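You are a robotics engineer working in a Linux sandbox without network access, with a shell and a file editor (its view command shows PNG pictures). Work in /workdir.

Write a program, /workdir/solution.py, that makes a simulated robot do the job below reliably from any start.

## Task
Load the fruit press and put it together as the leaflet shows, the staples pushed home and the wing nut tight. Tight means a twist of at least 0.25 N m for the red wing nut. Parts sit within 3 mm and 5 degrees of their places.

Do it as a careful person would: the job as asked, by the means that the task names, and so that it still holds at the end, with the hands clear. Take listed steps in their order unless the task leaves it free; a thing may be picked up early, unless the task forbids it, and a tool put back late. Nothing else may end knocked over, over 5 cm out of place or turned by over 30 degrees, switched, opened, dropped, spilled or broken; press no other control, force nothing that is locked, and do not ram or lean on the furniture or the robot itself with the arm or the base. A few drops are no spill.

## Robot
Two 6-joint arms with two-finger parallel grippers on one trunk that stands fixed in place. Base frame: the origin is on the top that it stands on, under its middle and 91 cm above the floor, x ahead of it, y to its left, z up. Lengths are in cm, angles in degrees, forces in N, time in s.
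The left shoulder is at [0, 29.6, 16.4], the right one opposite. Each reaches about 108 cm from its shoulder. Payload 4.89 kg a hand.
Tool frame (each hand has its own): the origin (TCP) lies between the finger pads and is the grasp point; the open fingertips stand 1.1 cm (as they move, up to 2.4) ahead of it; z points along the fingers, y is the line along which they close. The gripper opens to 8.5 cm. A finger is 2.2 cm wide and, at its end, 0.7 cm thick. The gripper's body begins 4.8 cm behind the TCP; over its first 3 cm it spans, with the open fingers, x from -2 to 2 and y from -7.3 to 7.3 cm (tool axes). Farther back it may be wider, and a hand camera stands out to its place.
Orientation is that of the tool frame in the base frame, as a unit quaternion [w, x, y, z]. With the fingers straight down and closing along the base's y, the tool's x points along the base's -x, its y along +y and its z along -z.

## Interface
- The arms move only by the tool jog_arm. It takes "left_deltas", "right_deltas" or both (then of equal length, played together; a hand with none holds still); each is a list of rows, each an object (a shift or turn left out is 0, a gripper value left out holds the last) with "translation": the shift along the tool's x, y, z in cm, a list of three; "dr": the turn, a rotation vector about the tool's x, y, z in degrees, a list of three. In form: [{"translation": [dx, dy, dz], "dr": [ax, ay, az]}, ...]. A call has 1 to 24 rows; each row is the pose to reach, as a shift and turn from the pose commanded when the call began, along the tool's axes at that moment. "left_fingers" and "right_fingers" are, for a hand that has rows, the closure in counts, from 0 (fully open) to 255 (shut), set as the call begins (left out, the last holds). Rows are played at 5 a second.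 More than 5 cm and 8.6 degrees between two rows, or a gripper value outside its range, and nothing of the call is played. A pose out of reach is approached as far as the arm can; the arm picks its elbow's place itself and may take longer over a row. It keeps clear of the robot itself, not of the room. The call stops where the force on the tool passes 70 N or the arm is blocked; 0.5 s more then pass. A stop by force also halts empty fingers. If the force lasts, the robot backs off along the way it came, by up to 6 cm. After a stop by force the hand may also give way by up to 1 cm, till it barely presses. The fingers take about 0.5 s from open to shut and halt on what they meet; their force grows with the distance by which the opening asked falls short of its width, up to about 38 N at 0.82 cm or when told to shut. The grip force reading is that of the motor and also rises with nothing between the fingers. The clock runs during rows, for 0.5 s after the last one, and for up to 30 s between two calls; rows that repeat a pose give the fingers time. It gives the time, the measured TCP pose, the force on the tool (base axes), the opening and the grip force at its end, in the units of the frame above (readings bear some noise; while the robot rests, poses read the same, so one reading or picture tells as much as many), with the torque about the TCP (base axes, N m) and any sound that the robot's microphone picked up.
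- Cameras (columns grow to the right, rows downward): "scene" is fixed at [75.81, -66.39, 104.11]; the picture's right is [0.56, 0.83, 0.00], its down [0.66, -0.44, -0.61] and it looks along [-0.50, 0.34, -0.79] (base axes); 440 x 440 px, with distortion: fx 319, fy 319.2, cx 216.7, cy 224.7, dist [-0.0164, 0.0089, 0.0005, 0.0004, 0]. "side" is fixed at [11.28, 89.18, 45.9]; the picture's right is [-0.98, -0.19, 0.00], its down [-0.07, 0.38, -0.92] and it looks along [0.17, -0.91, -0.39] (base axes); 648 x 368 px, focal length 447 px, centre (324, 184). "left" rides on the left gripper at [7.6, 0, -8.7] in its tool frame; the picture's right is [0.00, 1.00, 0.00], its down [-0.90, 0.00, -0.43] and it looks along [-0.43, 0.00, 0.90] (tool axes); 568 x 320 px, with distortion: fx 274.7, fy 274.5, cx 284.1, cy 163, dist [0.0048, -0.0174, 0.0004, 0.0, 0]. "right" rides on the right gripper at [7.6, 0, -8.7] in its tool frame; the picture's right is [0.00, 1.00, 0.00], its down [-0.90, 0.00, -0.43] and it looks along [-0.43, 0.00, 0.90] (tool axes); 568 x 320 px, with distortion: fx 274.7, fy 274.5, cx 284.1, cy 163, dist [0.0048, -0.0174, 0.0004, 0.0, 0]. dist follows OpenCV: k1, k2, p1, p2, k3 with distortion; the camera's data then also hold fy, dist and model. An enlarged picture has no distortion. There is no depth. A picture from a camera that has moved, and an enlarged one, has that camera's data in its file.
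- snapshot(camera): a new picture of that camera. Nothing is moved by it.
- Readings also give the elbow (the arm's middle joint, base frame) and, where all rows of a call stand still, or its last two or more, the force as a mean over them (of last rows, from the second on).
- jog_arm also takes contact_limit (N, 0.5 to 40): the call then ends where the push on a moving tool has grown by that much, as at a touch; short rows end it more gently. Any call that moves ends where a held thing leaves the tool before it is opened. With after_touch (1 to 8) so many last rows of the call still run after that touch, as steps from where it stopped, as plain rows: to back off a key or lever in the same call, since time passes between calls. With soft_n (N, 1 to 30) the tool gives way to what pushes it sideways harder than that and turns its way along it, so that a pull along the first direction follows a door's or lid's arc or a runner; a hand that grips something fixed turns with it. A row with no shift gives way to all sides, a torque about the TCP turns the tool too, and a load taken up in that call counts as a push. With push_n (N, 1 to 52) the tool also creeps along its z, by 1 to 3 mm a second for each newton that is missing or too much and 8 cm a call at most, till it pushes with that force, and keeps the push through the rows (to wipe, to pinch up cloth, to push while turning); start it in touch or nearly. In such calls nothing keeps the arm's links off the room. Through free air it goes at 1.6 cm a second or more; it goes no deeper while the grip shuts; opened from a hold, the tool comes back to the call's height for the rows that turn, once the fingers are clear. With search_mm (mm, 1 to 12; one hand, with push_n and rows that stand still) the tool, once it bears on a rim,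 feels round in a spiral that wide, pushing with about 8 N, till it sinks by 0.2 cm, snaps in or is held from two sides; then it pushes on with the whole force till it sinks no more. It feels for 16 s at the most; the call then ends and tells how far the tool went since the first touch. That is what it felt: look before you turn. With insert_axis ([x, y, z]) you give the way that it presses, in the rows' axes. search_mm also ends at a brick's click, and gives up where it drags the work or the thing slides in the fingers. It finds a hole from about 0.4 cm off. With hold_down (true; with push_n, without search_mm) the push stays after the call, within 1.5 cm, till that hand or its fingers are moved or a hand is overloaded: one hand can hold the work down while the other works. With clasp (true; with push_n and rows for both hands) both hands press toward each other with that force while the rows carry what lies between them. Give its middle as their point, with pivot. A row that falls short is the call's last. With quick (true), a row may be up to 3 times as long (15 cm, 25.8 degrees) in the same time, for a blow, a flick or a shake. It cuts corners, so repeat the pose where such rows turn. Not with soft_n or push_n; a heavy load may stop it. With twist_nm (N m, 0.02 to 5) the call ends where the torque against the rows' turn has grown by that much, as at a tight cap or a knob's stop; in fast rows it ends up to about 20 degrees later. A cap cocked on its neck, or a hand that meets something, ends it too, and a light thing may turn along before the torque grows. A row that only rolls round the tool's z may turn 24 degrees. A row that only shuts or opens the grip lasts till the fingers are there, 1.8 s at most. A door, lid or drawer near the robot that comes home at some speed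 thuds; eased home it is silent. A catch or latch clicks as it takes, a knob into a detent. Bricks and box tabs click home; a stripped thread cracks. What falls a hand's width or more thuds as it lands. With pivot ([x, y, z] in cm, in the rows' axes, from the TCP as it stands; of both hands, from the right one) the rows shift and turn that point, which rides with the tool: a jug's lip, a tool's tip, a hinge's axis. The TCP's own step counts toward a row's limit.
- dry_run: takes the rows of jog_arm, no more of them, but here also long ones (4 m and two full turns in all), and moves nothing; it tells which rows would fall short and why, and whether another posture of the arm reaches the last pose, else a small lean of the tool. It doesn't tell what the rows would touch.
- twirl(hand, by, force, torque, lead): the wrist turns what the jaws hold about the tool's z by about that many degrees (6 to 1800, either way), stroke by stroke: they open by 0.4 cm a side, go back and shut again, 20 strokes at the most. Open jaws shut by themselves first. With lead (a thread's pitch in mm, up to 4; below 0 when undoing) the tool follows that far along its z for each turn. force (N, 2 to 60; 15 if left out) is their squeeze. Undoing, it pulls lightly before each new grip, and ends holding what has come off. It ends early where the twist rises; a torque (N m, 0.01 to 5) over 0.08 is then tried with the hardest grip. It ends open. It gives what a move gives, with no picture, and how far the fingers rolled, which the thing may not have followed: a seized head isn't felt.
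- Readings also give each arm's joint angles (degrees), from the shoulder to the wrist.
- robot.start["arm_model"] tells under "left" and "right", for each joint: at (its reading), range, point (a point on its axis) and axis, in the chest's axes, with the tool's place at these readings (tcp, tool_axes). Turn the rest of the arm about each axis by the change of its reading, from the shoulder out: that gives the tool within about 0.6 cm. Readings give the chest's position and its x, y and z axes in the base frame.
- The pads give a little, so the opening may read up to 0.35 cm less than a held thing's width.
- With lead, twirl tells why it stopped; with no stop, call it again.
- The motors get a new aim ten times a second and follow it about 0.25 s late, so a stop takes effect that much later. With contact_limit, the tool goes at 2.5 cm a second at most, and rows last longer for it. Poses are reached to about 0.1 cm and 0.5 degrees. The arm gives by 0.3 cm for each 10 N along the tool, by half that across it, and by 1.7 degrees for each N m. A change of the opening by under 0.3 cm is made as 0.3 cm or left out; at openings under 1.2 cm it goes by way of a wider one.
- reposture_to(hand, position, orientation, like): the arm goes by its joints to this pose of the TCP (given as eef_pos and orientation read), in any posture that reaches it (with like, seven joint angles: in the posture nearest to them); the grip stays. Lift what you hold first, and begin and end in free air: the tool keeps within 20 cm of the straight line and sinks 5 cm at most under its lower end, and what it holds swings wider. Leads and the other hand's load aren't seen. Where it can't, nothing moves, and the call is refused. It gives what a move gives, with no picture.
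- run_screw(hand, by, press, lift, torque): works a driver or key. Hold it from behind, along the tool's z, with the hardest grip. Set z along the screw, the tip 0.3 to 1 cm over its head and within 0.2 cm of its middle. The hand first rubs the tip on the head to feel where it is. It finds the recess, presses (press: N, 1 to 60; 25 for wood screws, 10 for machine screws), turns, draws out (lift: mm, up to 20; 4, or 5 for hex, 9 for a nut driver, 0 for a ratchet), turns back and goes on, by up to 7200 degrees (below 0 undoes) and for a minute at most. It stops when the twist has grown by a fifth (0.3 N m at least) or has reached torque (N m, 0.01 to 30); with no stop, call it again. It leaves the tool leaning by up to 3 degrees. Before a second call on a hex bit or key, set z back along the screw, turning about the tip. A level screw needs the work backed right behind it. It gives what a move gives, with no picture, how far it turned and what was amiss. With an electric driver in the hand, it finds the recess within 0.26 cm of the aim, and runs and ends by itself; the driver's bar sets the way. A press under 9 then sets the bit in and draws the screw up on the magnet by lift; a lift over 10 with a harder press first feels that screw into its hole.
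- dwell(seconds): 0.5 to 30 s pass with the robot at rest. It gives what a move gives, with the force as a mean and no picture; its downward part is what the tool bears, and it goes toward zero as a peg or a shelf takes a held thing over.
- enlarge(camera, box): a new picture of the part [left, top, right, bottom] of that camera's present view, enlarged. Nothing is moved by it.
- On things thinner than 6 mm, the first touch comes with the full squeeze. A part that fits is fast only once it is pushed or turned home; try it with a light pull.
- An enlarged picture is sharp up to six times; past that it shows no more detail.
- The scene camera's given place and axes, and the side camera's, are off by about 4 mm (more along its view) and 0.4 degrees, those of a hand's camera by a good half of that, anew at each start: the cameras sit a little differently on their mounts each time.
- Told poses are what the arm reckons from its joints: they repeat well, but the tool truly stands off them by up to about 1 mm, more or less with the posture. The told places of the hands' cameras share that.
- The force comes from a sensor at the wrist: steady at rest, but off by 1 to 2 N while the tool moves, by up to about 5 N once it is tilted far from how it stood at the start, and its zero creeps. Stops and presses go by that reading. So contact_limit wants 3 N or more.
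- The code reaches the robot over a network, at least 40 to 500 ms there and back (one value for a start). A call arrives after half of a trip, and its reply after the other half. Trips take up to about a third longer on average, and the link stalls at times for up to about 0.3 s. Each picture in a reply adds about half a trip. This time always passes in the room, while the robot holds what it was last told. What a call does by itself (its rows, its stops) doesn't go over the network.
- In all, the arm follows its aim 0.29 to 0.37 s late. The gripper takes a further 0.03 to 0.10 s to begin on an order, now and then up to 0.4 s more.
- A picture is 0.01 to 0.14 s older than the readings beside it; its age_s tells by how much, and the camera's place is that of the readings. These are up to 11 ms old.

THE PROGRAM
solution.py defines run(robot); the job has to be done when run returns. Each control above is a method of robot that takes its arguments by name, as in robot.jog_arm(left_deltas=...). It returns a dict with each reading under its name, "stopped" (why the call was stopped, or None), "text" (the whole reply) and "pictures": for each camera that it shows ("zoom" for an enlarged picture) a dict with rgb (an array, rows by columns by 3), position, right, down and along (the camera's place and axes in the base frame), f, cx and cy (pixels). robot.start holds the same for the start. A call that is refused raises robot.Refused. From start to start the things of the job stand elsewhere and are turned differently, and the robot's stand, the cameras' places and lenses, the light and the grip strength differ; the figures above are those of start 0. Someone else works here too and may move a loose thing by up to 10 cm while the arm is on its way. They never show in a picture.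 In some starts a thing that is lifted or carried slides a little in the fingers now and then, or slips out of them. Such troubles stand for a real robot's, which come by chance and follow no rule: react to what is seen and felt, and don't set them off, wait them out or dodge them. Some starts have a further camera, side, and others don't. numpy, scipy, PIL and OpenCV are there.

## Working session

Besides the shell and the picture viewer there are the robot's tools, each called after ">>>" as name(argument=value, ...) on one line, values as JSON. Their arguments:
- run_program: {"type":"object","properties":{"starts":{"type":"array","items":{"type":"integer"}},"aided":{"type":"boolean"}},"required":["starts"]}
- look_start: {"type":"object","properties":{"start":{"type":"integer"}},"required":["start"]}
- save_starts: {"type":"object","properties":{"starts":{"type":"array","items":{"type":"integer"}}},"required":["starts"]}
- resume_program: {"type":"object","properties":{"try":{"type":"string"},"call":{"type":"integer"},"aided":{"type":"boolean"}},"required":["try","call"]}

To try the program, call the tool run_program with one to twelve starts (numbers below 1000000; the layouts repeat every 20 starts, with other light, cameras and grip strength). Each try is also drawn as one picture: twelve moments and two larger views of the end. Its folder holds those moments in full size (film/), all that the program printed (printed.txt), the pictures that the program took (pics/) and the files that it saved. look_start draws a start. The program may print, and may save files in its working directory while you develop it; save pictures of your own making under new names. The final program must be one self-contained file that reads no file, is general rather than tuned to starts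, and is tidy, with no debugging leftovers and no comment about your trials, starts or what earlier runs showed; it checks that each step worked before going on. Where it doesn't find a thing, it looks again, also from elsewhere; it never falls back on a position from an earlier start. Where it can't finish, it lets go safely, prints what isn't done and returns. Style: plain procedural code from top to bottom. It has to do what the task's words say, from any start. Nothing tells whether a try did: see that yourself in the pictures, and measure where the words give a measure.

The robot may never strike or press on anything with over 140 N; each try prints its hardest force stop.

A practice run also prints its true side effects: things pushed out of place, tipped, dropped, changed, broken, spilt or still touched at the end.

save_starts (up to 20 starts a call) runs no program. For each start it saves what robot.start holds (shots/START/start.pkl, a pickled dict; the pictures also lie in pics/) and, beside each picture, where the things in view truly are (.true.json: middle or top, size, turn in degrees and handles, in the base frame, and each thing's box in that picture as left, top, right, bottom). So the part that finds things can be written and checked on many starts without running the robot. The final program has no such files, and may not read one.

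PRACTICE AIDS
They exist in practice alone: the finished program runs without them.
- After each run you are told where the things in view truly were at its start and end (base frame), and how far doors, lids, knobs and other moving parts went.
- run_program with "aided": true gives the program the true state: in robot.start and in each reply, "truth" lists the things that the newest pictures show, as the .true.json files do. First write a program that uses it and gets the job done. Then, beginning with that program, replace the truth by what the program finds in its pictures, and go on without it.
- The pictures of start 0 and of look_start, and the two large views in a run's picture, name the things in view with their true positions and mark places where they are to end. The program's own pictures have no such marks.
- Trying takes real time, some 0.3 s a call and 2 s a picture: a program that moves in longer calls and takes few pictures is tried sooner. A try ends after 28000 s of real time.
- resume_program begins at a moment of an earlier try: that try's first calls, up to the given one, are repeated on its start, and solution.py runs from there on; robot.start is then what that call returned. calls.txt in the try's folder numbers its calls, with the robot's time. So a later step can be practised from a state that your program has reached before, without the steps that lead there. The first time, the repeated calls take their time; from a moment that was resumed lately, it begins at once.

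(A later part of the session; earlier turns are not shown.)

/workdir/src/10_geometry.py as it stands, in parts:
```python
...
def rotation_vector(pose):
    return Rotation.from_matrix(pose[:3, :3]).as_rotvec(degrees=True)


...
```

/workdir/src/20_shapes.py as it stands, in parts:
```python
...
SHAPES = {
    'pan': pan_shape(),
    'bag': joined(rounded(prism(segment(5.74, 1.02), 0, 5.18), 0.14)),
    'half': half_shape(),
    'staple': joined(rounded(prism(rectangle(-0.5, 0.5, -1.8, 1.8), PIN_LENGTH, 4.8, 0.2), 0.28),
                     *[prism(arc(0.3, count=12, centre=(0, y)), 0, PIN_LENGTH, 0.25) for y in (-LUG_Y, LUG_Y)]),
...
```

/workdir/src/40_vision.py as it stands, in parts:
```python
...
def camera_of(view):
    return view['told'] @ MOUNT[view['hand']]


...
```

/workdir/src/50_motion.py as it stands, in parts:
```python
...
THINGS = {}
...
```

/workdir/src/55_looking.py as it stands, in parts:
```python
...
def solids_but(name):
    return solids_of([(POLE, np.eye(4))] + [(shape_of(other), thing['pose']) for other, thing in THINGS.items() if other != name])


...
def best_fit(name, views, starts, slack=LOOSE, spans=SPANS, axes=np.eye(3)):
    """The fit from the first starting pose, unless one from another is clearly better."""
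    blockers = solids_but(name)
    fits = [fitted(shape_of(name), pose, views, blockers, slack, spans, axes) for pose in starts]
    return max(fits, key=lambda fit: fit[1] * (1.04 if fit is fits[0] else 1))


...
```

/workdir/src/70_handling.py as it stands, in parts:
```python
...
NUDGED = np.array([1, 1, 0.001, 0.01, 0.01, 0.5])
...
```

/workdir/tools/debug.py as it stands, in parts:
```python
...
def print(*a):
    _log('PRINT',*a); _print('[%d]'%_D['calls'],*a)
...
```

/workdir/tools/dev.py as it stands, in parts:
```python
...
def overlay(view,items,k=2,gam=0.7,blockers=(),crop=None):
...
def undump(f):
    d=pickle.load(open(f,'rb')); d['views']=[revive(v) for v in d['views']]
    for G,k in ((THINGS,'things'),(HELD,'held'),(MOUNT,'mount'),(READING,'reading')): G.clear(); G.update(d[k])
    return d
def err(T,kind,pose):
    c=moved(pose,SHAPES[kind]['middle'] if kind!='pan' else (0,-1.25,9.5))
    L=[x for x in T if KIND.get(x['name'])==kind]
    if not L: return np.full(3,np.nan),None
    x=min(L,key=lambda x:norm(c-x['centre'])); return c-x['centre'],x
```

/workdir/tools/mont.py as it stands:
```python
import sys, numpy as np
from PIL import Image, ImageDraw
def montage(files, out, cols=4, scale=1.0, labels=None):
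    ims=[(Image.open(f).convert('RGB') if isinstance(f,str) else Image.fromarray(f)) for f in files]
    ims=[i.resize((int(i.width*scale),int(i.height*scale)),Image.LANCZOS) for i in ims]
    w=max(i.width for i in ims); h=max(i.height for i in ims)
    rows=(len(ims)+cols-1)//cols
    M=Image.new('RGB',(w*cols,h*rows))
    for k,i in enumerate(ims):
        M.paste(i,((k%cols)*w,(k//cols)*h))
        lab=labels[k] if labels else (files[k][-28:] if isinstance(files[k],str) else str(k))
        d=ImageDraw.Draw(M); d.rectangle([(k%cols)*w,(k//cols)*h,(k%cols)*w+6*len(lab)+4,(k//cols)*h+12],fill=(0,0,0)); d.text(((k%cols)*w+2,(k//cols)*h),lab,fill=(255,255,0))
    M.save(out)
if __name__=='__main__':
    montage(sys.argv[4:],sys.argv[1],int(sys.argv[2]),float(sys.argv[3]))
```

```bash
cd /workdir; cat tools/debug.py tools/dev.py tools/mk.sh tools/lg.sh tools/j.py tools/sub.py tools/build.py; ls runs; df -h /workdir | tail -1
```

```text
# ================================================================ DEBUG (never in the final program)
import pickle as _pk, time as _tm, os as _os, traceback as _tb
np.set_printoptions(precision=2, suppress=True, linewidth=200)
_KIND={'fruit press pan':'pan','press basket half':'half','basket staple':'staple','apple pulp bag':'bag','half moon board':'moon','pressing block':'block','pressure plate':'plate','brass thrust washer':'washer','red wing nut':'nut'}
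_D={'calls':0,'n':0,'truth':[],'log':open('log.txt','w')}
_print=print
def _log(*a):
    _print('[%d %.0fs]'%(_D['calls'],READING.get('time',0)),*a,file=_D['log'],flush=True)
def print(*a):
    _log('PRINT',*a); _print('[%d]'%_D['calls'],*a)
class _Proxy:
    def __init__(s,r): s.r=r; s.start=r.start; s.Refused=r.Refused
    def __getattr__(s,k):
        def f(**kw):
            _D['calls']+=1
            out=getattr(s.r,k)(**kw)
            if out.get('truth'): _D['truth']=out['truth']
            if out.get('stopped'):
                h='left' if 'left_deltas' in kw else 'right'
                _log('STOP',h,out['stopped'].split(':',1)[-1][:45],'F',out[h+'_contact_force'],'T',out[h+'_torque'],'gap',out[h+'_finger_gap'])
            return out
        return f
def _vs(name,pose=None):
    t=THINGS[name]; pose=t['pose'] if pose is None else pose; k=t['kind']
    c=moved(pose,SHAPES[k]['middle'] if k!='pan' else (0,-1.25,9.5))
    s='%s yaw %.1f tilt %.1f'%(c,yaw_of(pose),tilt_of(pose))
    T=[x for x in _D['truth'] if _KIND.get(x['name'])==k]
    if T:
        x=min(T,key=lambda x:norm(c-x['centre'])); s+=' | err %s true yaw %.0f tilt %.0f'%(c-x['centre'],x['yaw'],x['tilt'])
    return s
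def _shot(tag,name,views):
    ims=[]
    for v in views:
        im=(255*(v['rgb']/255.)**0.75).astype(np.uint8).copy()
        e=visible_edges(shape_of(name),THINGS[name]['pose'],v,solids_but(name))
        for p in projected(v,moved(THINGS[name]['pose'],e[:,:3]))[0]: cv2.circle(im,(int(p[0]*16),int(p[1]*16)),14,(0,255,255),-1,cv2.LINE_AA,4)
        ims.append(cv2.resize(im[::-1,::-1],(568,320)))
    if ims: cv2.imwrite('d%03d_%s_%s.jpg'%(_D['calls'],tag,name.replace(' ','')),np.hstack(ims)[...,::-1],[1,88])
def _strip(views): return [{k:x for k,x in v.items() if k not in('tones','slopes')} for v in views]
def _wrap(fname,before=None,after=None):
    f=globals()[fname]
    def g(*a,**k):
        if before: before(*a,**k)
        try: r=f(*a,**k)
        except Trouble:
            if after and fname in('measure_held',): _shot('FAIL',HELD[a[0]]['name'],a[1])
            raise
        if after: after(r,*a,**k)
        return r
    globals()[fname]=g
def _state(*a):
    _pk.dump((THINGS,HELD,MOUNT,{k:READING[k] for k in READING if k in('calibrated','tried','surveys')},_D['calls']),open('state%d.pkl'%_D['calls'],'wb'))
    _log('=== state',*a[1:])
def _bf(r,name,views,*a,**k):
    _D['last']=(name,views,r[1])
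    import sys
    c=sys._getframe(2).f_code.co_name
    if c in('grip','regrip_nut') and len(views)==1: _log(c,'view %.2f'%r[1],_vs(name,r[0]))
_wrap('best_fit',after=_bf)
_wrap('install',before=_state)
_wrap('take_stock',before=lambda views,*a:_pk.dump((_strip(views),THINGS,MOUNT,_D['truth']),open('survey%d.pkl'%_D['calls'],'wb')),
      after=lambda r,*a:[_log('stock',n,'%.2f'%t.get('score',0),_vs(n)) for n,t in THINGS.items() if t['kind']!='holder'])
_wrap('calibrate',after=lambda r,*a:_log('mount',*['%s %s %s'%(h,M[:3,3],rotation_vector(M)) for h,M in MOUNT.items()]))
def _ex(r,robot,name): _log('examine',name,len(r),'%.2f'%THINGS[name]['score'],_vs(name)); _shot('ex',name,r)
_wrap('examine',after=_ex)
def _tk(robot,name,m,views):
    g=m['grasp']; _log('take',name,m['hand'],m['parking'],'tip',moved(g['pose'],(0,0,fingertip(g['width']))),'tilt %.0f'%(180-tilt_of(m['goal']@g['pose'])),'open %.1f'%g['opening'])
_wrap('grip',before=_tk)
def _mh(r,hand,views):
    n=HELD[hand]['name']; d=HELD[hand]['pose']@HELD[hand]['grasp']['pose']
    _log('held',n,len(views),'%.2f'%_D['last'][2],'gap %.2f'%gap_now(hand),'slip',d[:3,3],rotation_vector(d),_vs(n)); _shot('held',n,views)
_wrap('measure_held',after=_mh)
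_wrap('sight_pan',after=lambda r,*a:_log('pan',_vs('pan'),*['%s %s'%(h,(M@THINGS['pan']['pose']-THINGS['pan']['pose'])[:3,3]) for h,M in r.items()]))
_wrap('touch_down',after=lambda r,robot,hand,*a:_log('touch %.2f'%r,force_now(hand)))
def _mf(r,name,seat): _log('seat',name,'%.2f'%_D['last'][2],'off %.2f %.2f %.1f'%r,on_press(name)[:3,3],_vs(name)); _shot('seat',name,_D['last'][1])
_wrap('misfit',after=_mf)
_wrap('plan_detour',after=lambda r,name,*a:_log('detour',name,r and (r['hand'],r['goal'][:3,3])))
_seated=seated
def seated(kind):
    import sys
    if kind in globals().get('SKIP',[]) and sys._getframe(1).f_code.co_name=='build': return [0,1]
    return _seated(kind)
_travel=travel
def travel(robot,hand,goal,gap=None):
    try: _travel(robot,hand,goal,gap)
    except Trouble:
        _log('travel failed',joints_now(hand),joints_for(hand,goal),(goal-tool_pose(hand))[:3,3],READING['text'][:300].replace('\n',' ')); raise
_run,_begin=run,begin
def begin(robot):
    _begin(robot)
    for t in robot.start.get('truth',[]):
        for c,kinds in globals().get('ONLY',{}).items():
            if t['name']=='fruit press pan' and norm(np.array(t['centre'][:2])-c)<0.15: globals()['SKIP']=[k for k in TASK if k not in kinds]
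    if RESUME:
        T,H,M,R,c=_pk.load(open(RESUME,'rb')); THINGS.update(T); HELD.update(H); MOUNT.update(M); READING.update(R); _D['calls']=c
def run(robot):
    try: _run(_Proxy(robot))
    except Exception: _log(_tb.format_exc()); _print(_tb.format_exc()[-700:])
    _log('cpu %.0f'%_tm.process_time())
def _dump(tag,name,views,**k):
    vs=[{**v,'rgb':cv2.imencode('.png',v['rgb'])[1]} for v in _strip(views)]
    _pk.dump(dict(name=name,views=vs,things=THINGS,held=HELD,mount=MOUNT,truth=_D['truth'],reading={a:b for a,b in READING.items() if a not in('text','truth')},**k),open('f%03d_%s.pkl'%(_D['calls'],tag),'wb'))
_wrap('measure_held',before=lambda hand,views:hand in HELD and _dump('held',HELD[hand]['name'],views,hand=hand))
def _bf0(name,views,starts,*a,**k):
    import sys
    c=sys._getframe(2).f_code.co_name
    if c in('examine','check_seat','regrip_nut','grip') or c=='sight_pan' and len(views)>1 and name=='pan': _dump(c,name,views,starts=starts)
_wrap('best_fit',before=_bf0)
_wrap('searched_fit',before=_bf0,after=lambda r,name,views,*a:r[1]<GOOD and _log('poor fit',name,'%.2f'%r[1],_vs(name,r[0])))
_wrap('push_staple',after=lambda r,robot,hand,goal:_log('pushed',r,'%.2f'%(tool_pose(hand)-goal)[2,3],force_now(hand)))
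import glob, json, pickle, sys, time, os
sys.path.insert(0,'/workdir/tools')
from mont import montage
for _f in sorted(glob.glob('/workdir/src/[0-9]*.py')):
    exec(compile(open(_f).read(), _f, 'exec'))
np.set_printoptions(precision=2, suppress=True, linewidth=170)
KIND={'fruit press pan':'pan','press basket half':'half','basket staple':'staple','apple pulp bag':'bag','half moon board':'moon','pressing block':'block','pressure plate':'plate','brass thrust washer':'washer','red wing nut':'nut','fruit press leaflet':'leaflet'}
def truth(i):
    seen={}
    for f in glob.glob(f'/workdir/shots/{i%20}/pics/*.true.json'):
        for t in json.load(open(f))['things']:
            if t['name'] in KIND: seen[(t['name'],tuple(t['centre']))]=dict(t,kind=KIND[t['name']])
    return list(seen.values())
def true_pose(t):
    R=turn(z=t['yaw']); m=SHAPES[t['kind']]['middle'] if t['kind']!='pan' else np.array([0,-1.25,9.5])
    return shift(*t['centre'])@R@shift(*-m)
def load(path,hand=None):
    z=pickle.load(open(path,'rb'))
    return view_of(z,hand or ('left' if 'left' in os.path.basename(path) else 'right'))
def overlay(view,items,k=2,gam=0.7,blockers=(),crop=None):
    im=cv2.resize((255*(view['rgb']/255.)**gam).astype(np.uint8),None,fx=k,fy=k,interpolation=cv2.INTER_CUBIC)
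    allp=[]
    for shape,pose in items:
        e=visible_edges(shape,pose,view,blockers)
        px=(projected(view,moved(pose,e[:,:3]))[0]+0.5)*k-0.5; allp.append(px)
        for p in px: cv2.circle(im,(int(p[0]*16),int(p[1]*16)),14,(0,255,255),-1,cv2.LINE_AA,4)
    if crop and len(np.vstack(allp)):
        p=np.vstack(allp); lo=np.maximum(p.min(0)-crop,0).astype(int); hi=(p.max(0)+crop).astype(int); im=im[lo[1]:hi[1],lo[0]:hi[0]]
    return im[::-1,::-1].copy()
SHOULDER.update(left=np.array([6,42,16.4]),right=np.array([6,-42,16.4]))
def free_mask(view):
    free=np.ones(view['rgb'].shape[:2],np.float32)
    tool=view['told']@inv(CAMERA)
    g=gripper_shape(OPEN); pts=g['edges'][:,:3]
    for planes in g['solids'][3:-1]:
        p=pts[np.abs(depth_outside(planes,pts))<0.02]
        if len(p): cv2.fillConvexPoly(free,cv2.convexHull(projected(view,moved(tool,p))[0].astype(np.int32)),0)
    return cv2.erode(free,np.ones((9,9)))
def survey_views(s):
    V=[load(f'runs/006_start{s}/{h}{j}.pkl') for h in ('left','right') for j in range(5)]
    for v in V: v['free']=free_mask(v)
    return V,[load(f'runs/006_start{s}/{h}{j}_pan.pkl') for h in ('left','right') for j in (1,2,4)]
STARTS=[0,1,3,4,5,6,8,9,10,12,13,14]
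def revive(v):
    rgb=v['rgb'] if v['rgb'].ndim==3 else cv2.imdecode(v['rgb'],1)
    red,green,blue=np.moveaxis(np.log(rgb.astype(np.float32)+20),2,0)
    return {**v,'rgb':rgb,'tones':np.dstack([(red+green+blue)/3,1.5*(red-green),1.2*(green-blue)]),'slopes':{}}
def undump(f):
    d=pickle.load(open(f,'rb')); d['views']=[revive(v) for v in d['views']]
    for G,k in ((THINGS,'things'),(HELD,'held'),(MOUNT,'mount'),(READING,'reading')): G.clear(); G.update(d[k])
    return d
def err(T,kind,pose):
    c=moved(pose,SHAPES[kind]['middle'] if kind!='pan' else (0,-1.25,9.5))
    L=[x for x in T if KIND.get(x['name'])==kind]
    if not L: return np.full(3,np.nan),None
    x=min(L,key=lambda x:norm(c-x['centre'])); return c-x['centre'],x
#!/bin/bash
# mk.sh [state.pkl] [extra.py]: debug build
cd /workdir
if [ -n "$1" ] && [ "$1" != "-" ]; then echo "RESUME='/workdir/$1'" > /tmp/res.py; else echo "RESUME=None" > /tmp/res.py; fi
python3 tools/build.py tools/debug.py /tmp/res.py $2 && python3 -m pyflakes solution.py 2>/dev/null | head; python3 -m py_compile solution.py
#!/bin/bash
# lg.sh RUN from to [grep -v pattern]: log lines between two call numbers, shortened
awk -v a=$2 -v b=$3 '{n=substr($1,2)+0; if (substr($1,1,1)=="[" && n>=a && n<=b) print}' /workdir/runs/$1/log.txt | grep -vE "${4:-stock| pan |agreement}" | sed -E 's/ +/ /g; s/\[ /[/g; s/ \]/]/g; s/true yaw/ty/; s/; the commanded.*//; s/stopped in row//' | cut -c1-${5:-200}
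"""j.py RUN scale n1 n2...: stacks debug overlays into v/a.png"""
import sys,glob,cv2,numpy as np
ims=[cv2.imread(f) for n in sys.argv[3:] for f in sorted(glob.glob('/workdir/runs/%s/d%03d_*.jpg'%(sys.argv[1],int(n))))]
w=max(i.shape[1] for i in ims)
im=np.vstack([np.pad(i,((0,2),(0,w-i.shape[1]),(0,0))) for i in ims]); k=float(sys.argv[2])
cv2.imwrite('/workdir/v/a.png',cv2.resize(im,None,fx=k,fy=k,interpolation=cv2.INTER_AREA))
"""sub(file, old, new): exact single replacement in a source file"""
def sub(f,old,new,n=1):
    p='/workdir/'+f if '/' in f else '/workdir/src/'+f
    s=open(p).read()
    assert s.count(old)>=1 and (n==0 or s.count(old)==n), (f,old[:60],s.count(old))
    open(p,'w').write(s.replace(old,new))
def between(f,a,b,new):
    p='/workdir/'+f if '/' in f else '/workdir/src/'+f
    s=open(p).read(); i=s.index(a); j=s.index(b,i+1) if b else len(s)
    open(p,'w').write(s[:i]+new+s[j:])
"""build.py [extra files...]: concatenates src/NN_*.py and the extras into solution.py"""
import glob, sys
open('/workdir/solution.py','w').write(''.join(open(f).read() for f in sorted(glob.glob('/workdir/src/[0-9]*.py'))+sys.argv[1:]).rstrip()+'\n')
002_start0
003_start0
004_start0
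005_start0
006_start0
006_start1
006_start10
006_start12
006_start13
006_start14
006_start3
006_start4
006_start5
006_start6
006_start8
006_start9
007_start11
007_start4
008_start0
009_start21
009_start22
009_start32
010_start20
010_start23
010_start26
010_start31
011_start20
011_start24
011_start26
011_start31
011_start37
011_start39
/dev/vda        252G  3.8G   78G   5% /
```

```bash
cd /workdir; ls runs/011_start26 | grep -E 'pkl' | tr '\n' ' ' | cut -c1-1500; echo; tools/lg.sh 011_start26 140 200 | head -40
```

```text
f065_examine.pkl f067_grip.pkl f071_held.pkl f074_held.pkl f079_sight_pan.pkl f081_held.pkl f085_sight_pan.pkl f087_held.pkl f092_held.pkl f096_sight_pan.pkl f098_check_seat.pkl f103_examine.pkl f105_grip.pkl f109_held.pkl f112_held.pkl f118_sight_pan.pkl f120_held.pkl f124_sight_pan.pkl f126_held.pkl f130_held.pkl f134_sight_pan.pkl f136_check_seat.pkl f141_examine.pkl f143_grip.pkl f147_held.pkl f150_held.pkl f154_sight_pan.pkl f156_held.pkl f160_sight_pan.pkl f162_held.pkl f167_held.pkl f170_held.pkl f175_held.pkl f180_held.pkl f185_held.pkl f188_held.pkl f193_held.pkl f198_held.pkl f201_held.pkl f204_held.pkl state136.pkl state59.pkl state98.pkl survey34.pkl survey59.pkl 

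[141 353s] examine half 1 2 0.78 [45.52 40.28 5.18] yaw 143.8 tilt 8.7 | err [-0.08 -0.12 -0.02] ty 143 tilt 9
[141 353s] take half 1 left 60 tip [-1.86 6.26 6.45] tilt 30 open 2.6
[147 368s] held half 1 1 0.74 gap 0.89 slip [0.07 0.09 0.07] [1.89 0.02 -0.19] [45.43 40.28 5.29] yaw 144.8 tilt 7.8 | err [-0.07 -0.12 -0.01] ty 145 tilt 8
[150 374s] held half 1 1 0.73 gap 0.89 slip [0.02 0.08 0.13] [1.91 0.08 -0.33] [45.41 40.3 16.08] yaw 145.1 tilt 8.1 | err [-0.09 -0.1 -0.02] ty 145 tilt 8
[156 384s] held half 1 2 0.71 gap 0.89 slip [0.24 0.03 0.08] [2.25 -0.55 -0.68] [26.98 3.42 25.81] yaw 90.7 tilt 0.8 | err [-0.02 -0.08 0.11] ty 90 tilt 0
[162 397s] held half 1 2 0.62 gap 0.89 slip [0.28 0.05 -0.07] [2.5 -0.08 -0.68] [27.06 3.37 9.57] yaw 90.2 tilt 0.6 | err [-0.04 -0.13 0.27] ty 90 tilt 1
[165 405s] STOP left the force on the tool changed by as much as F [0.2, -0.5, 0.0] T [-0.09, -0.23, 0.01] gap 0.89
[165 407s] touch 0.23 [0.2 -0.5 0.]
[167 407s] held half 1 2 0.62 gap 0.89 slip [0.34 0.07 -0.15] [2.76 -0.86 0.] [27.34 3.77 8.62] yaw 89.8 tilt 1.3 | err [-0.06 -0.03 0.32] ty 89 tilt 0
[167 407s] seat half 1 0.62 off 0.19 0.37 1.4 [-0.13 -0.12 4.41] [27.34 3.77 8.62] yaw 89.8 tilt 1.3 | err [-0.06 -0.03 0.32] ty 89 tilt 0
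[170 411s] held half 1 2 0.64 gap 0.89 slip [0.37 0.06 -0.17] [2.82 -0.6 -0.14] [27.27 3.74 9.39] yaw 90.0 tilt 1.0 | err [-0.03 -0.06 0.39] ty 90 tilt 0
[172 414s] STOP left the force on the tool changed by as much as F [-1.4, 0.8, 2.1] T [0.02, -0.05, 0.1] gap 0.89
[175 418s] held half 1 2 0.64 gap 0.89 slip [0.31 0.04 -0.09] [2.88 0.11 -0.14] [27.28 3.59 9.37] yaw 90.1 tilt 5.9 | err [-0.02 -0.11 0.27] ty 90 tilt 5
[177 421s] STOP left the force on the tool changed by as much as F [-0.6, 0.9, -0.6] T [-0.1, 0.04, 0.02] gap 0.89
[180 425s] held half 1 2 0.64 gap 0.89 slip [0.26 0.05 -0.02] [2.91 0.8 -0.25] [27.21 3.47 9.51] yaw 90.6 tilt 5.6 | err [0.01 -0.13 0.21] ty 90 tilt 5
[183 432s] STOP left the force on the tool changed by as much as F [-1.9, -0.3, -0.5] T [-0.07, -0.18, 0.1] gap 0.89
[183 434s] touch 0.15 [-1.9 -0.3 -0.5]
[185 434s] held half 1 2 0.62 gap 0.89 slip [0.34 0.08 -0.19] [3.17 -0.05 0.39] [27.55 3.77 8.62] yaw 90.0 tilt 1.2 | err [-0.05 -0.03 0.32] ty 90 tilt 0
[185 434s] seat half 1 0.62 off 0.09 0.37 1.2 [-0.15 0.07 4.39] [27.55 3.77 8.62] yaw 90.0 tilt 1.2 | err [-0.05 -0.03 0.32] ty 90 tilt 0
[188 438s] held half 1 2 0.64 gap 0.89 slip [0.37 0.05 -0.18] [2.95 0.02 0.09] [27.49 3.74 9.46] yaw 90.2 tilt 0.9 | err [-0.01 -0.06 0.36] ty 90 tilt 0
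[190 441s] STOP left the force on the tool changed by as much as F [-0.5, 1.0, 2.5] T [-0.07, 0.06, 0.01] gap 0.89
[193 445s] held half 1 2 0.64 gap 0.89 slip [0.26 0.02 -0.03] [2.99 1.09 -0.05] [27.21 3.74 9.3] yaw 90.2 tilt 5.7 | err [0.01 -0.06 0.2] ty 90 tilt 5
[196 452s] STOP left the force on the tool changed by as much as F [0.4, 0.6, -0.3] T [0.01, -0.09, -0.01] gap 0.89
[196 454s] touch 0.15 [0.4 0.6 -0.3]
[198 454s] held half 1 2 0.61 gap 0.89 slip [0.36 0.08 -0.21] [3.23 0.42 0.61] [27.31 3.71 8.64] yaw 89.9 tilt 1.0 | err [-0.09 -0.09 0.34] ty 90 tilt 0
[198 454s] seat half 1 0.61 off 0.20 0.39 1.1 [-0.07 -0.17 4.41] [27.31 3.71 8.64] yaw 89.9 tilt 1.0 | err [-0.09 -0.09 0.34] ty 90 tilt 0
```

```bash
cd /workdir; tools/lg.sh 011_start24 225 270; echo; tools/lg.sh 011_start24 455 490; echo; tools/lg.sh 011_start24 560 595; echo; tools/lg.sh 011_start37 75 102
```

```text
[225 446s] examine staple 1 2 0.76 [23.09 31.9 3.99] yaw 97.3 tilt 1.7 | err [-0.01 -0. -0.01] ty -83 tilt 0
[225 446s] take staple 1 right 160 tip [0. 0. 3.55] tilt 0 open 2.8
[236 472s] held staple 1 1 0.70 gap 1.00 slip [0.01 0.01 -0.] [0.17 0.01 -0.03] [23.04 31.94 3.84] yaw 96.8 tilt 1.6 | err [-0.06 0.04 -0.16] ty -83 tilt 1
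[239 477s] held staple 1 1 0.68 gap 1.00 slip [-0.02 0. 0.06] [0.1 -0.25 0.03] [23.07 31.93 13.29] yaw 96.7 tilt 1.6 | err [-0.03 0.03 -0.21] ty -83 tilt 1
[248 493s] held staple 1 2 0.75 gap 1.00 slip [0.05 0.01 -0.25] [0.08 0.1 0.03] [37.35 6.1 24.21] yaw -85.6 tilt 0.1 | err [0.05 -0. 0.01] ty 95 tilt 0
[254 501s] held staple 1 2 0.72 gap 1.00 slip [0.04 0.01 -0.25] [0.04 0.24 0.03] [37.1 5.95 14.54] yaw -85.6 tilt 0.2 | err [0.1 0.05 0.04] ty 95 tilt 0
[257 508s] touch 0.12 [-0.5 -1.1 2.3]
[258 508s] STOP right the force on the tool changed by as much as F [-0.6, -1.4, 1.0] T [0.12, -0.1, -0.01] gap 1.0
[258 510s] pushed True 0.11 [-0.6 -1.4 1.]
[264 514s] seat staple 1 0.82 off 0.12 0.02 4.4 [-8.07 0.13 9.29] [37.24 5.94 11.69] yaw -82.0 tilt 2.7 | err [0.04 -0.06 -0.01] ty 98 tilt 0
[264 514s] PRINT the staple 1 does not sit well
[264 514s] === state staple 1

[458 892s] held block 1 1 0.57 gap 2.41 slip [-0.09 0.05 -0.05] [-0.14 7.8 0.53] [30.72 45.25 1.5] yaw 102.9 tilt 7.8 | err [0.02 0.05 0.4] ty -76 tilt 90
[461 896s] held block 1 1 0.63 gap 2.41 slip [-0.11 0.08 0.02] [-0.06 7.68 0.51] [30.73 45.28 12.81] yaw 103.0 tilt 7.8 | err [-0.07 0.08 0.41] ty -71 tilt 90
[468 907s] held block 1 2 0.62 gap 2.41 slip [0.06 0.09 0.05] [-0.09 0.03 0.28] [38.14 -4.94 22.35] yaw 94.9 tilt 7.4 | err [0.04 0.06 -0.05] ty -179 tilt 91
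[474 914s] held block 1 2 0.65 gap 2.41 slip [0.03 0.07 -0.04] [-0.16 0.11 0.13] [38.05 -4.93 14.46] yaw 94.9 tilt 0.2 | err [0.05 0.07 -0.04] ty 97 tilt 91
[477 920s] touch 0.06 [0.2 -0.5 -0.8]
[479 920s] held block 1 2 0.62 gap 2.41 slip [0.04 0.06 0.02] [-0.2 0.39 -0.09] [37.94 -4.43 13.2] yaw 95.1 tilt 0.2 | err [0.04 0.07 0.] ty 154 tilt 90
[479 920s] seat block 1 0.62 off 0.05 0.00 0.4 [2.37 -0.02 12.] [37.94 -4.43 13.2] yaw 95.1 tilt 0.2 | err [0.04 0.07 0.] ty 154 tilt 90
[485 925s] seat block 1 0.73 off 0.10 -0.20 8.8 [2.05 -0.04 11.81] [37.93 -4.31 13.] yaw 95.6 tilt 8.7 | err [0.03 0.19 -0.1] ty -114 tilt 90
[485 925s] PRINT the block 1 does not sit well
[487 931s] === state block 1

[563 1080s] held block 2 1 0.68 gap 2.20 slip [0. -0.03 -0.06] [-0.42 0.14 -0.47] [15.7 32.83 1.98] yaw 43.6 tilt 12.5 | err [-0. 0.03 0.08] ty 44 tilt 12
[566 1084s] held block 2 1 0.45 gap 2.20 slip [-0.67 -0.04 -0.15] [-0.53 20.04 -0.44] [15.87 32.69 12.4] yaw 41.7 tilt 28.5 | err [-0.43 0.09 1.1] ty 44 tilt 44
[575 1102s] held block 2 2 0.63 gap 2.20 slip [-0.76 -0.04 0.32] [-0.55 37.31 -0.25] [37.25 0.56 21.46] yaw -85.9 tilt 17.5 | err [-0.55 -0.04 0.06] ty -86 tilt 16
[581 1110s] held block 2 2 0.68 gap 2.20 slip [-0.83 -0.03 0.45] [-0.53 37.25 -0.31] [37.61 0.75 14.38] yaw -85.5 tilt 0.3 | err [-0.29 0.05 -0.12] ty -86 tilt 2
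[584 1116s] touch 0.01 [0.4 -3.4 0.2]
[586 1116s] held block 2 2 0.66 gap 2.20 slip [-0.88 -0.03 0.54] [-0.47 37.6 -0.26] [37.51 0.17 13.16] yaw -85.7 tilt 0.5 | err [-0.29 -0.03 -0.24] ty -86 tilt 1
[586 1116s] seat block 2 0.66 off 0.02 -0.04 0.6 [-2.35 -0.01 11.96] [37.51 0.17 13.16] yaw -85.7 tilt 0.5 | err [-0.29 -0.03 -0.24] ty -86 tilt 1
[592 1121s] seat block 2 0.67 off 0.29 -0.09 0.8 [-2.31 0.28 11.91] [37.79 0.16 13.11] yaw -86.2 tilt 0.6 | err [-0.01 -0.04 -0.09] ty -86 tilt 0
[592 1121s] PRINT the block 2 does not sit well
[592 1121s] === state block 2

[75 186s] held bag 1 1 0.62 gap 4.56 slip [0.2 0.07 -0.04] [0.59 -0.58 0.16] [38.67 -24.43 13.67] yaw -89.6 tilt 1.8 | err [-0.03 0.07 -0.03] ty -89 tilt 0
[83 196s] held bag 1 2 0.69 gap 4.56 slip [0.07 0.09 -0.04] [0.4 1.25 0.11] [36.84 -3.46 24.15] yaw -89.7 tilt 1.9 | err [0.04 0.04 0.05] ty -89 tilt 2
[89 206s] held bag 1 2 0.69 gap 4.56 slip [0.1 0.12 -0.05] [0.63 1.86 0.15] [36.76 -3.21 7.62] yaw -89.3 tilt 0.8 | err [0.06 0.09 0.12] ty -88 tilt 0
[92 209s] STOP right the force on the tool changed by as much as F [0.1, 1.3, -2.8] T [-0.19, -0.01, 0.0] gap 4.56
[92 211s] touch 0.12 [0.1 1.3 -2.8]
[94 211s] held bag 1 2 0.68 gap 4.56 slip [0.14 0.12 -0.03] [0.71 2.17 0.17] [36.17 -3.5 6.75] yaw -89.3 tilt 1.0 | err [0.07 0.1 0.15] ty -88 tilt 0
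[94 211s] seat bag 1 0.68 off 0.04 0.16 1.0 [-0.01 -0.03 4.16] [36.17 -3.5 6.75] yaw -89.3 tilt 1.0 | err [0.07 0.1 0.15] ty -88 tilt 0
[100 216s] seat bag 1 0.77 off 0.25 0.03 1.3 [0.21 -0.17 4.07] [36.15 -3.53 6.62] yaw -88.7 tilt 1.0 | err [0.05 0.07 0.02] ty -88 tilt 0
[100 216s] PRINT the bag 1 does not sit well
[100 216s] === state bag 1
```

```bash
cd /workdir; tools/lg.sh 011_start37 75 102 "stock|held|agreement" | grep " pan "; echo; tools/lg.sh 011_start24 150 310 "stock|held|agreement|examine|take" | grep -E " pan |seat|push" ; python3 tools/j.py 011_start24 0.8 479 485 586 592
```

```text
[81 196s] pan [31.61 -3.47 9.5] yaw -89.3 tilt 0.0 | err [-0.09 -0.07 -0.] ty -89 tilt 0 right [-0.02 0. 0.01] left [0.02 0.01 -0.]
[87 206s] pan [31.57 -3.53 9.5] yaw -89.3 tilt 0.0 | err [-0.13 -0.13 -0.] ty -89 tilt 0 right [0. 0.01 0.01] left [0. 0. 0.]
[98 216s] pan [31.67 -3.37 9.5] yaw -89.4 tilt 0.0 | err [-0.03 0.03 -0.] ty -89 tilt 0 right [-0.01 -0.01 0.01] left [0.03 0.04 -0.04]

[157 332s] pan [36.52 -2.12 9.5] yaw -85.8 tilt 0.0 | err [0.02 0.18 0.] ty -85 tilt 0 left [0. -0. 0.] right [0. -0. -0.]
[163 343s] pan [36.53 -2.12 9.5] yaw -85.7 tilt 0.0 | err [0.03 0.18 0.] ty -85 tilt 0 left [-0.02 0. -0.] right [0. -0. -0.]
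[170 350s] seat half 1 0.69 off 0.08 -0.01 0.5 [-0.08 -0.04 4.01] [41.45 -1.68 8.24] yaw -85.5 tilt 0.5 | err [0.05 0.12 -0.06] ty -85 tilt 0
[174 356s] pan [36.53 -2.14 9.5] yaw -85.7 tilt 0.0 | err [0.03 0.16 0.] ty -85 tilt 0 left [-0.01 0.01 -0.] right [0.01 -0.01 -0.01]
[176 356s] seat half 1 0.62 off 0.05 -0.00 0.6 [-0.05 -0.08 4.03] [41.43 -1.74 8.25] yaw -85.6 tilt 0.6 | err [0.03 0.06 -0.05] ty -85 tilt 0
[199 406s] pan [36.53 -2.21 9.5] yaw -85.7 tilt 0.0 | err [0.03 0.09 0.] ty -85 tilt 0 left [-0.01 0. -0.] right [0.01 -0. -0.]
[205 416s] pan [36.49 -2.23 9.5] yaw -85.7 tilt 0.0 | err [-0.01 0.07 0.] ty -85 tilt 0 left [0. 0. -0.] right [0. -0. 0.]
[212 424s] seat half 2 0.62 off 0.02 -0.05 0.5 [0.03 0.04 3.98] [34.05 -2.44 8.2] yaw 94.2 tilt 0.5 | err [-0.15 0.06 -0.1] ty 94 tilt 0
[216 429s] pan [36.53 -2.26 9.5] yaw -85.5 tilt 0.0 | err [0.03 0.04 0.] ty -85 tilt 0 left [-0. 0.01 0.] right [0. -0.01 -0.]
[218 429s] seat half 2 0.65 off 0.04 -0.09 0.3 [-0.02 0. 3.92] [34.07 -2.42 8.16] yaw 94.3 tilt 0.2 | err [-0.13 0.08 -0.14] ty 94 tilt 0
[246 493s] pan [36.49 -2.32 9.5] yaw -85.5 tilt 0.0 | err [-0.01 -0.02 0.] ty -85 tilt 0 right [0.01 -0.03 0.] left [-0.02 0.03 -0.02]
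[252 501s] pan [36.51 -2.35 9.5] yaw -85.6 tilt 0.0 | err [0.01 -0.05 0.] ty -85 tilt 0 right [0.01 -0.03 0.01] left [-0.01 0.02 -0.01]
[258 510s] pushed True 0.11 [-0.6 -1.4 1.]
[262 514s] pan [36.51 -2.33 9.5] yaw -85.5 tilt 0.0 | err [0.01 -0.03 0.] ty -85 tilt 0 right [0.01 -0.03 0.] left [-0.01 0.02 -0.02]
[264 514s] seat staple 1 0.82 off 0.12 0.02 4.4 [-8.07 0.13 9.29] [37.24 5.94 11.69] yaw -82.0 tilt 2.7 | err [0.04 -0.06 -0.01] ty 98 tilt 0
[286 566s] pan [36.57 -2.12 9.5] yaw -85.5 tilt 0.0 | err [0.07 0.18 0.] ty -85 tilt 0 left [-0.02 0.01 0.] right [0.02 -0.01 -0.01]
[292 574s] pan [36.6 -2.13 9.5] yaw -85.6 tilt 0.0 | err [0.1 0.17 0.] ty -85 tilt 0 left [-0.02 0.01 0.01] right [0.02 -0.01 -0.01]
[298 583s] pushed True 0.07 [1.6 -0.8 0.1]
[302 587s] pan [36.59 -2.13 9.5] yaw -85.6 tilt 0.0 | err [0.09 0.17 0.] ty -85 tilt 0 left [-0.02 0.01 0.01] right [0.03 -0.01 -0.01]
[304 587s] seat staple 1 0.77 off 0.18 0.02 2.6 [8.12 -0.2 9.29] [38.3 -10.25 11.69] yaw 93.5 tilt 2.5 | err [-0. 0.15 -0.01] ty -87 tilt 0
```

View /workdir/v/a.png

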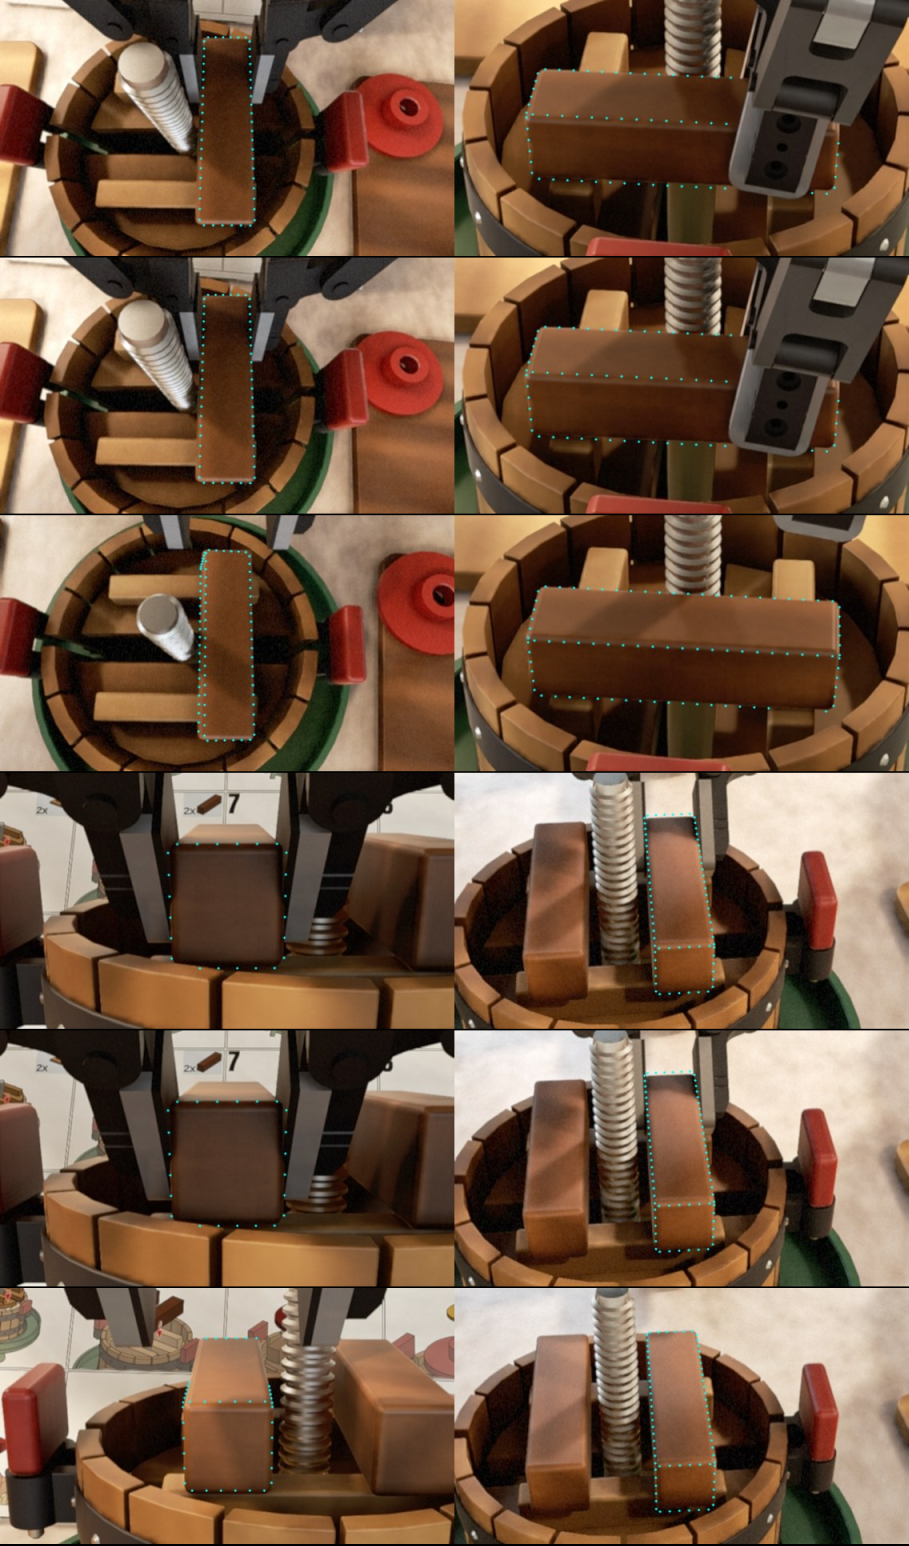

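```bash
cd /workdir; grep -h "held block" runs/01[01]*/log.txt | grep -oE "gap [0-9.]+" | sort | uniq -c | tr '\n' ';'; echo; cat > /tmp/p1.py <<'E'
exec(open('/workdir/tools/dev.py').read())
ims=[]
for f in ['011_start37/f087_sight_pan','011_start37/f098_sight_pan']:
    d=undump('/workdir/runs/%s.pkl'%f); V=d['views']
    e,t=err(d['truth'],'pan',THINGS['pan']['pose'])
    pose,s=best_fit('pan',V,[THINGS['pan']['pose']],NUDGED)
    print(f,'start err',e,'fit',err(d['truth'],'pan',pose)[0],s, t['centre'])
    for v in V:
        p,s=best_fit('pan',[v],[pose],NUDGED); print('  ',v['hand'],err(d['truth'],'pan',p)[0],s, camera_of(v)[:3,3])
        p,s=best_fit('pan',[v],[pose],np.array([1,1,1,2,2,1.])); print('   free',err(d['truth'],'pan',p)[0],s,rotation_vector(inv(pose)@p))
    ims.append(np.hstack([cv2.resize(overlay(v,[(SHAPES['pan'],pose)],k=2,blockers=solids_but('pan')),(900,507),interpolation=cv2.INTER_AREA) for v in V]))
cv2.imwrite('/workdir/v/a.png',np.vstack(ims)[...,::-1])
E
python3 /tmp/p1.py
```

```text
     10 gap 2.19;     25 gap 2.20;      4 gap 2.21;      7 gap 2.41;      1 gap 2.44;
011_start37/f087_sight_pan start err [-0.09 -0.07 -0.  ] fit [-0.13 -0.13 -0.  ] 0.5530167612188372 [31.7, -3.4, 9.5]
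   right [-0.02  0.07 -0.  ] 0.5972573359332701 [36.64 -0.35 19.36]
   free [-0.04  0.09  0.01] 0.6122075055242037 [ 0.11 -0.26  0.24]
   left [-0.13 -0.13 -0.  ] 0.6219877838968234 [51.38 21.52 34.01]
   free [-0.15 -0.18 -0.07] 0.623689065649516 [-0.18  0.08  0.18]
011_start37/f098_sight_pan start err [-0.13 -0.13 -0.  ] fit [-0.03  0.03 -0.  ] 0.6210335661661979 [31.7, -3.4, 9.5]
   right [-0.03  0.04 -0.  ] 0.6924505929015877 [35.91 -2.05 24.28]
   free [-0.01  0.1  -0.03] 0.7163903984379447 [-0.15 -0.38 -0.04]
   left [-0.13 -0.13 -0.  ] 0.7131857535469138 [51.38 21.52 34.01]
   free [-0.16 -0.16 -0.05] 0.7120490577209924 [-0.03 -0.03  0.29]
```

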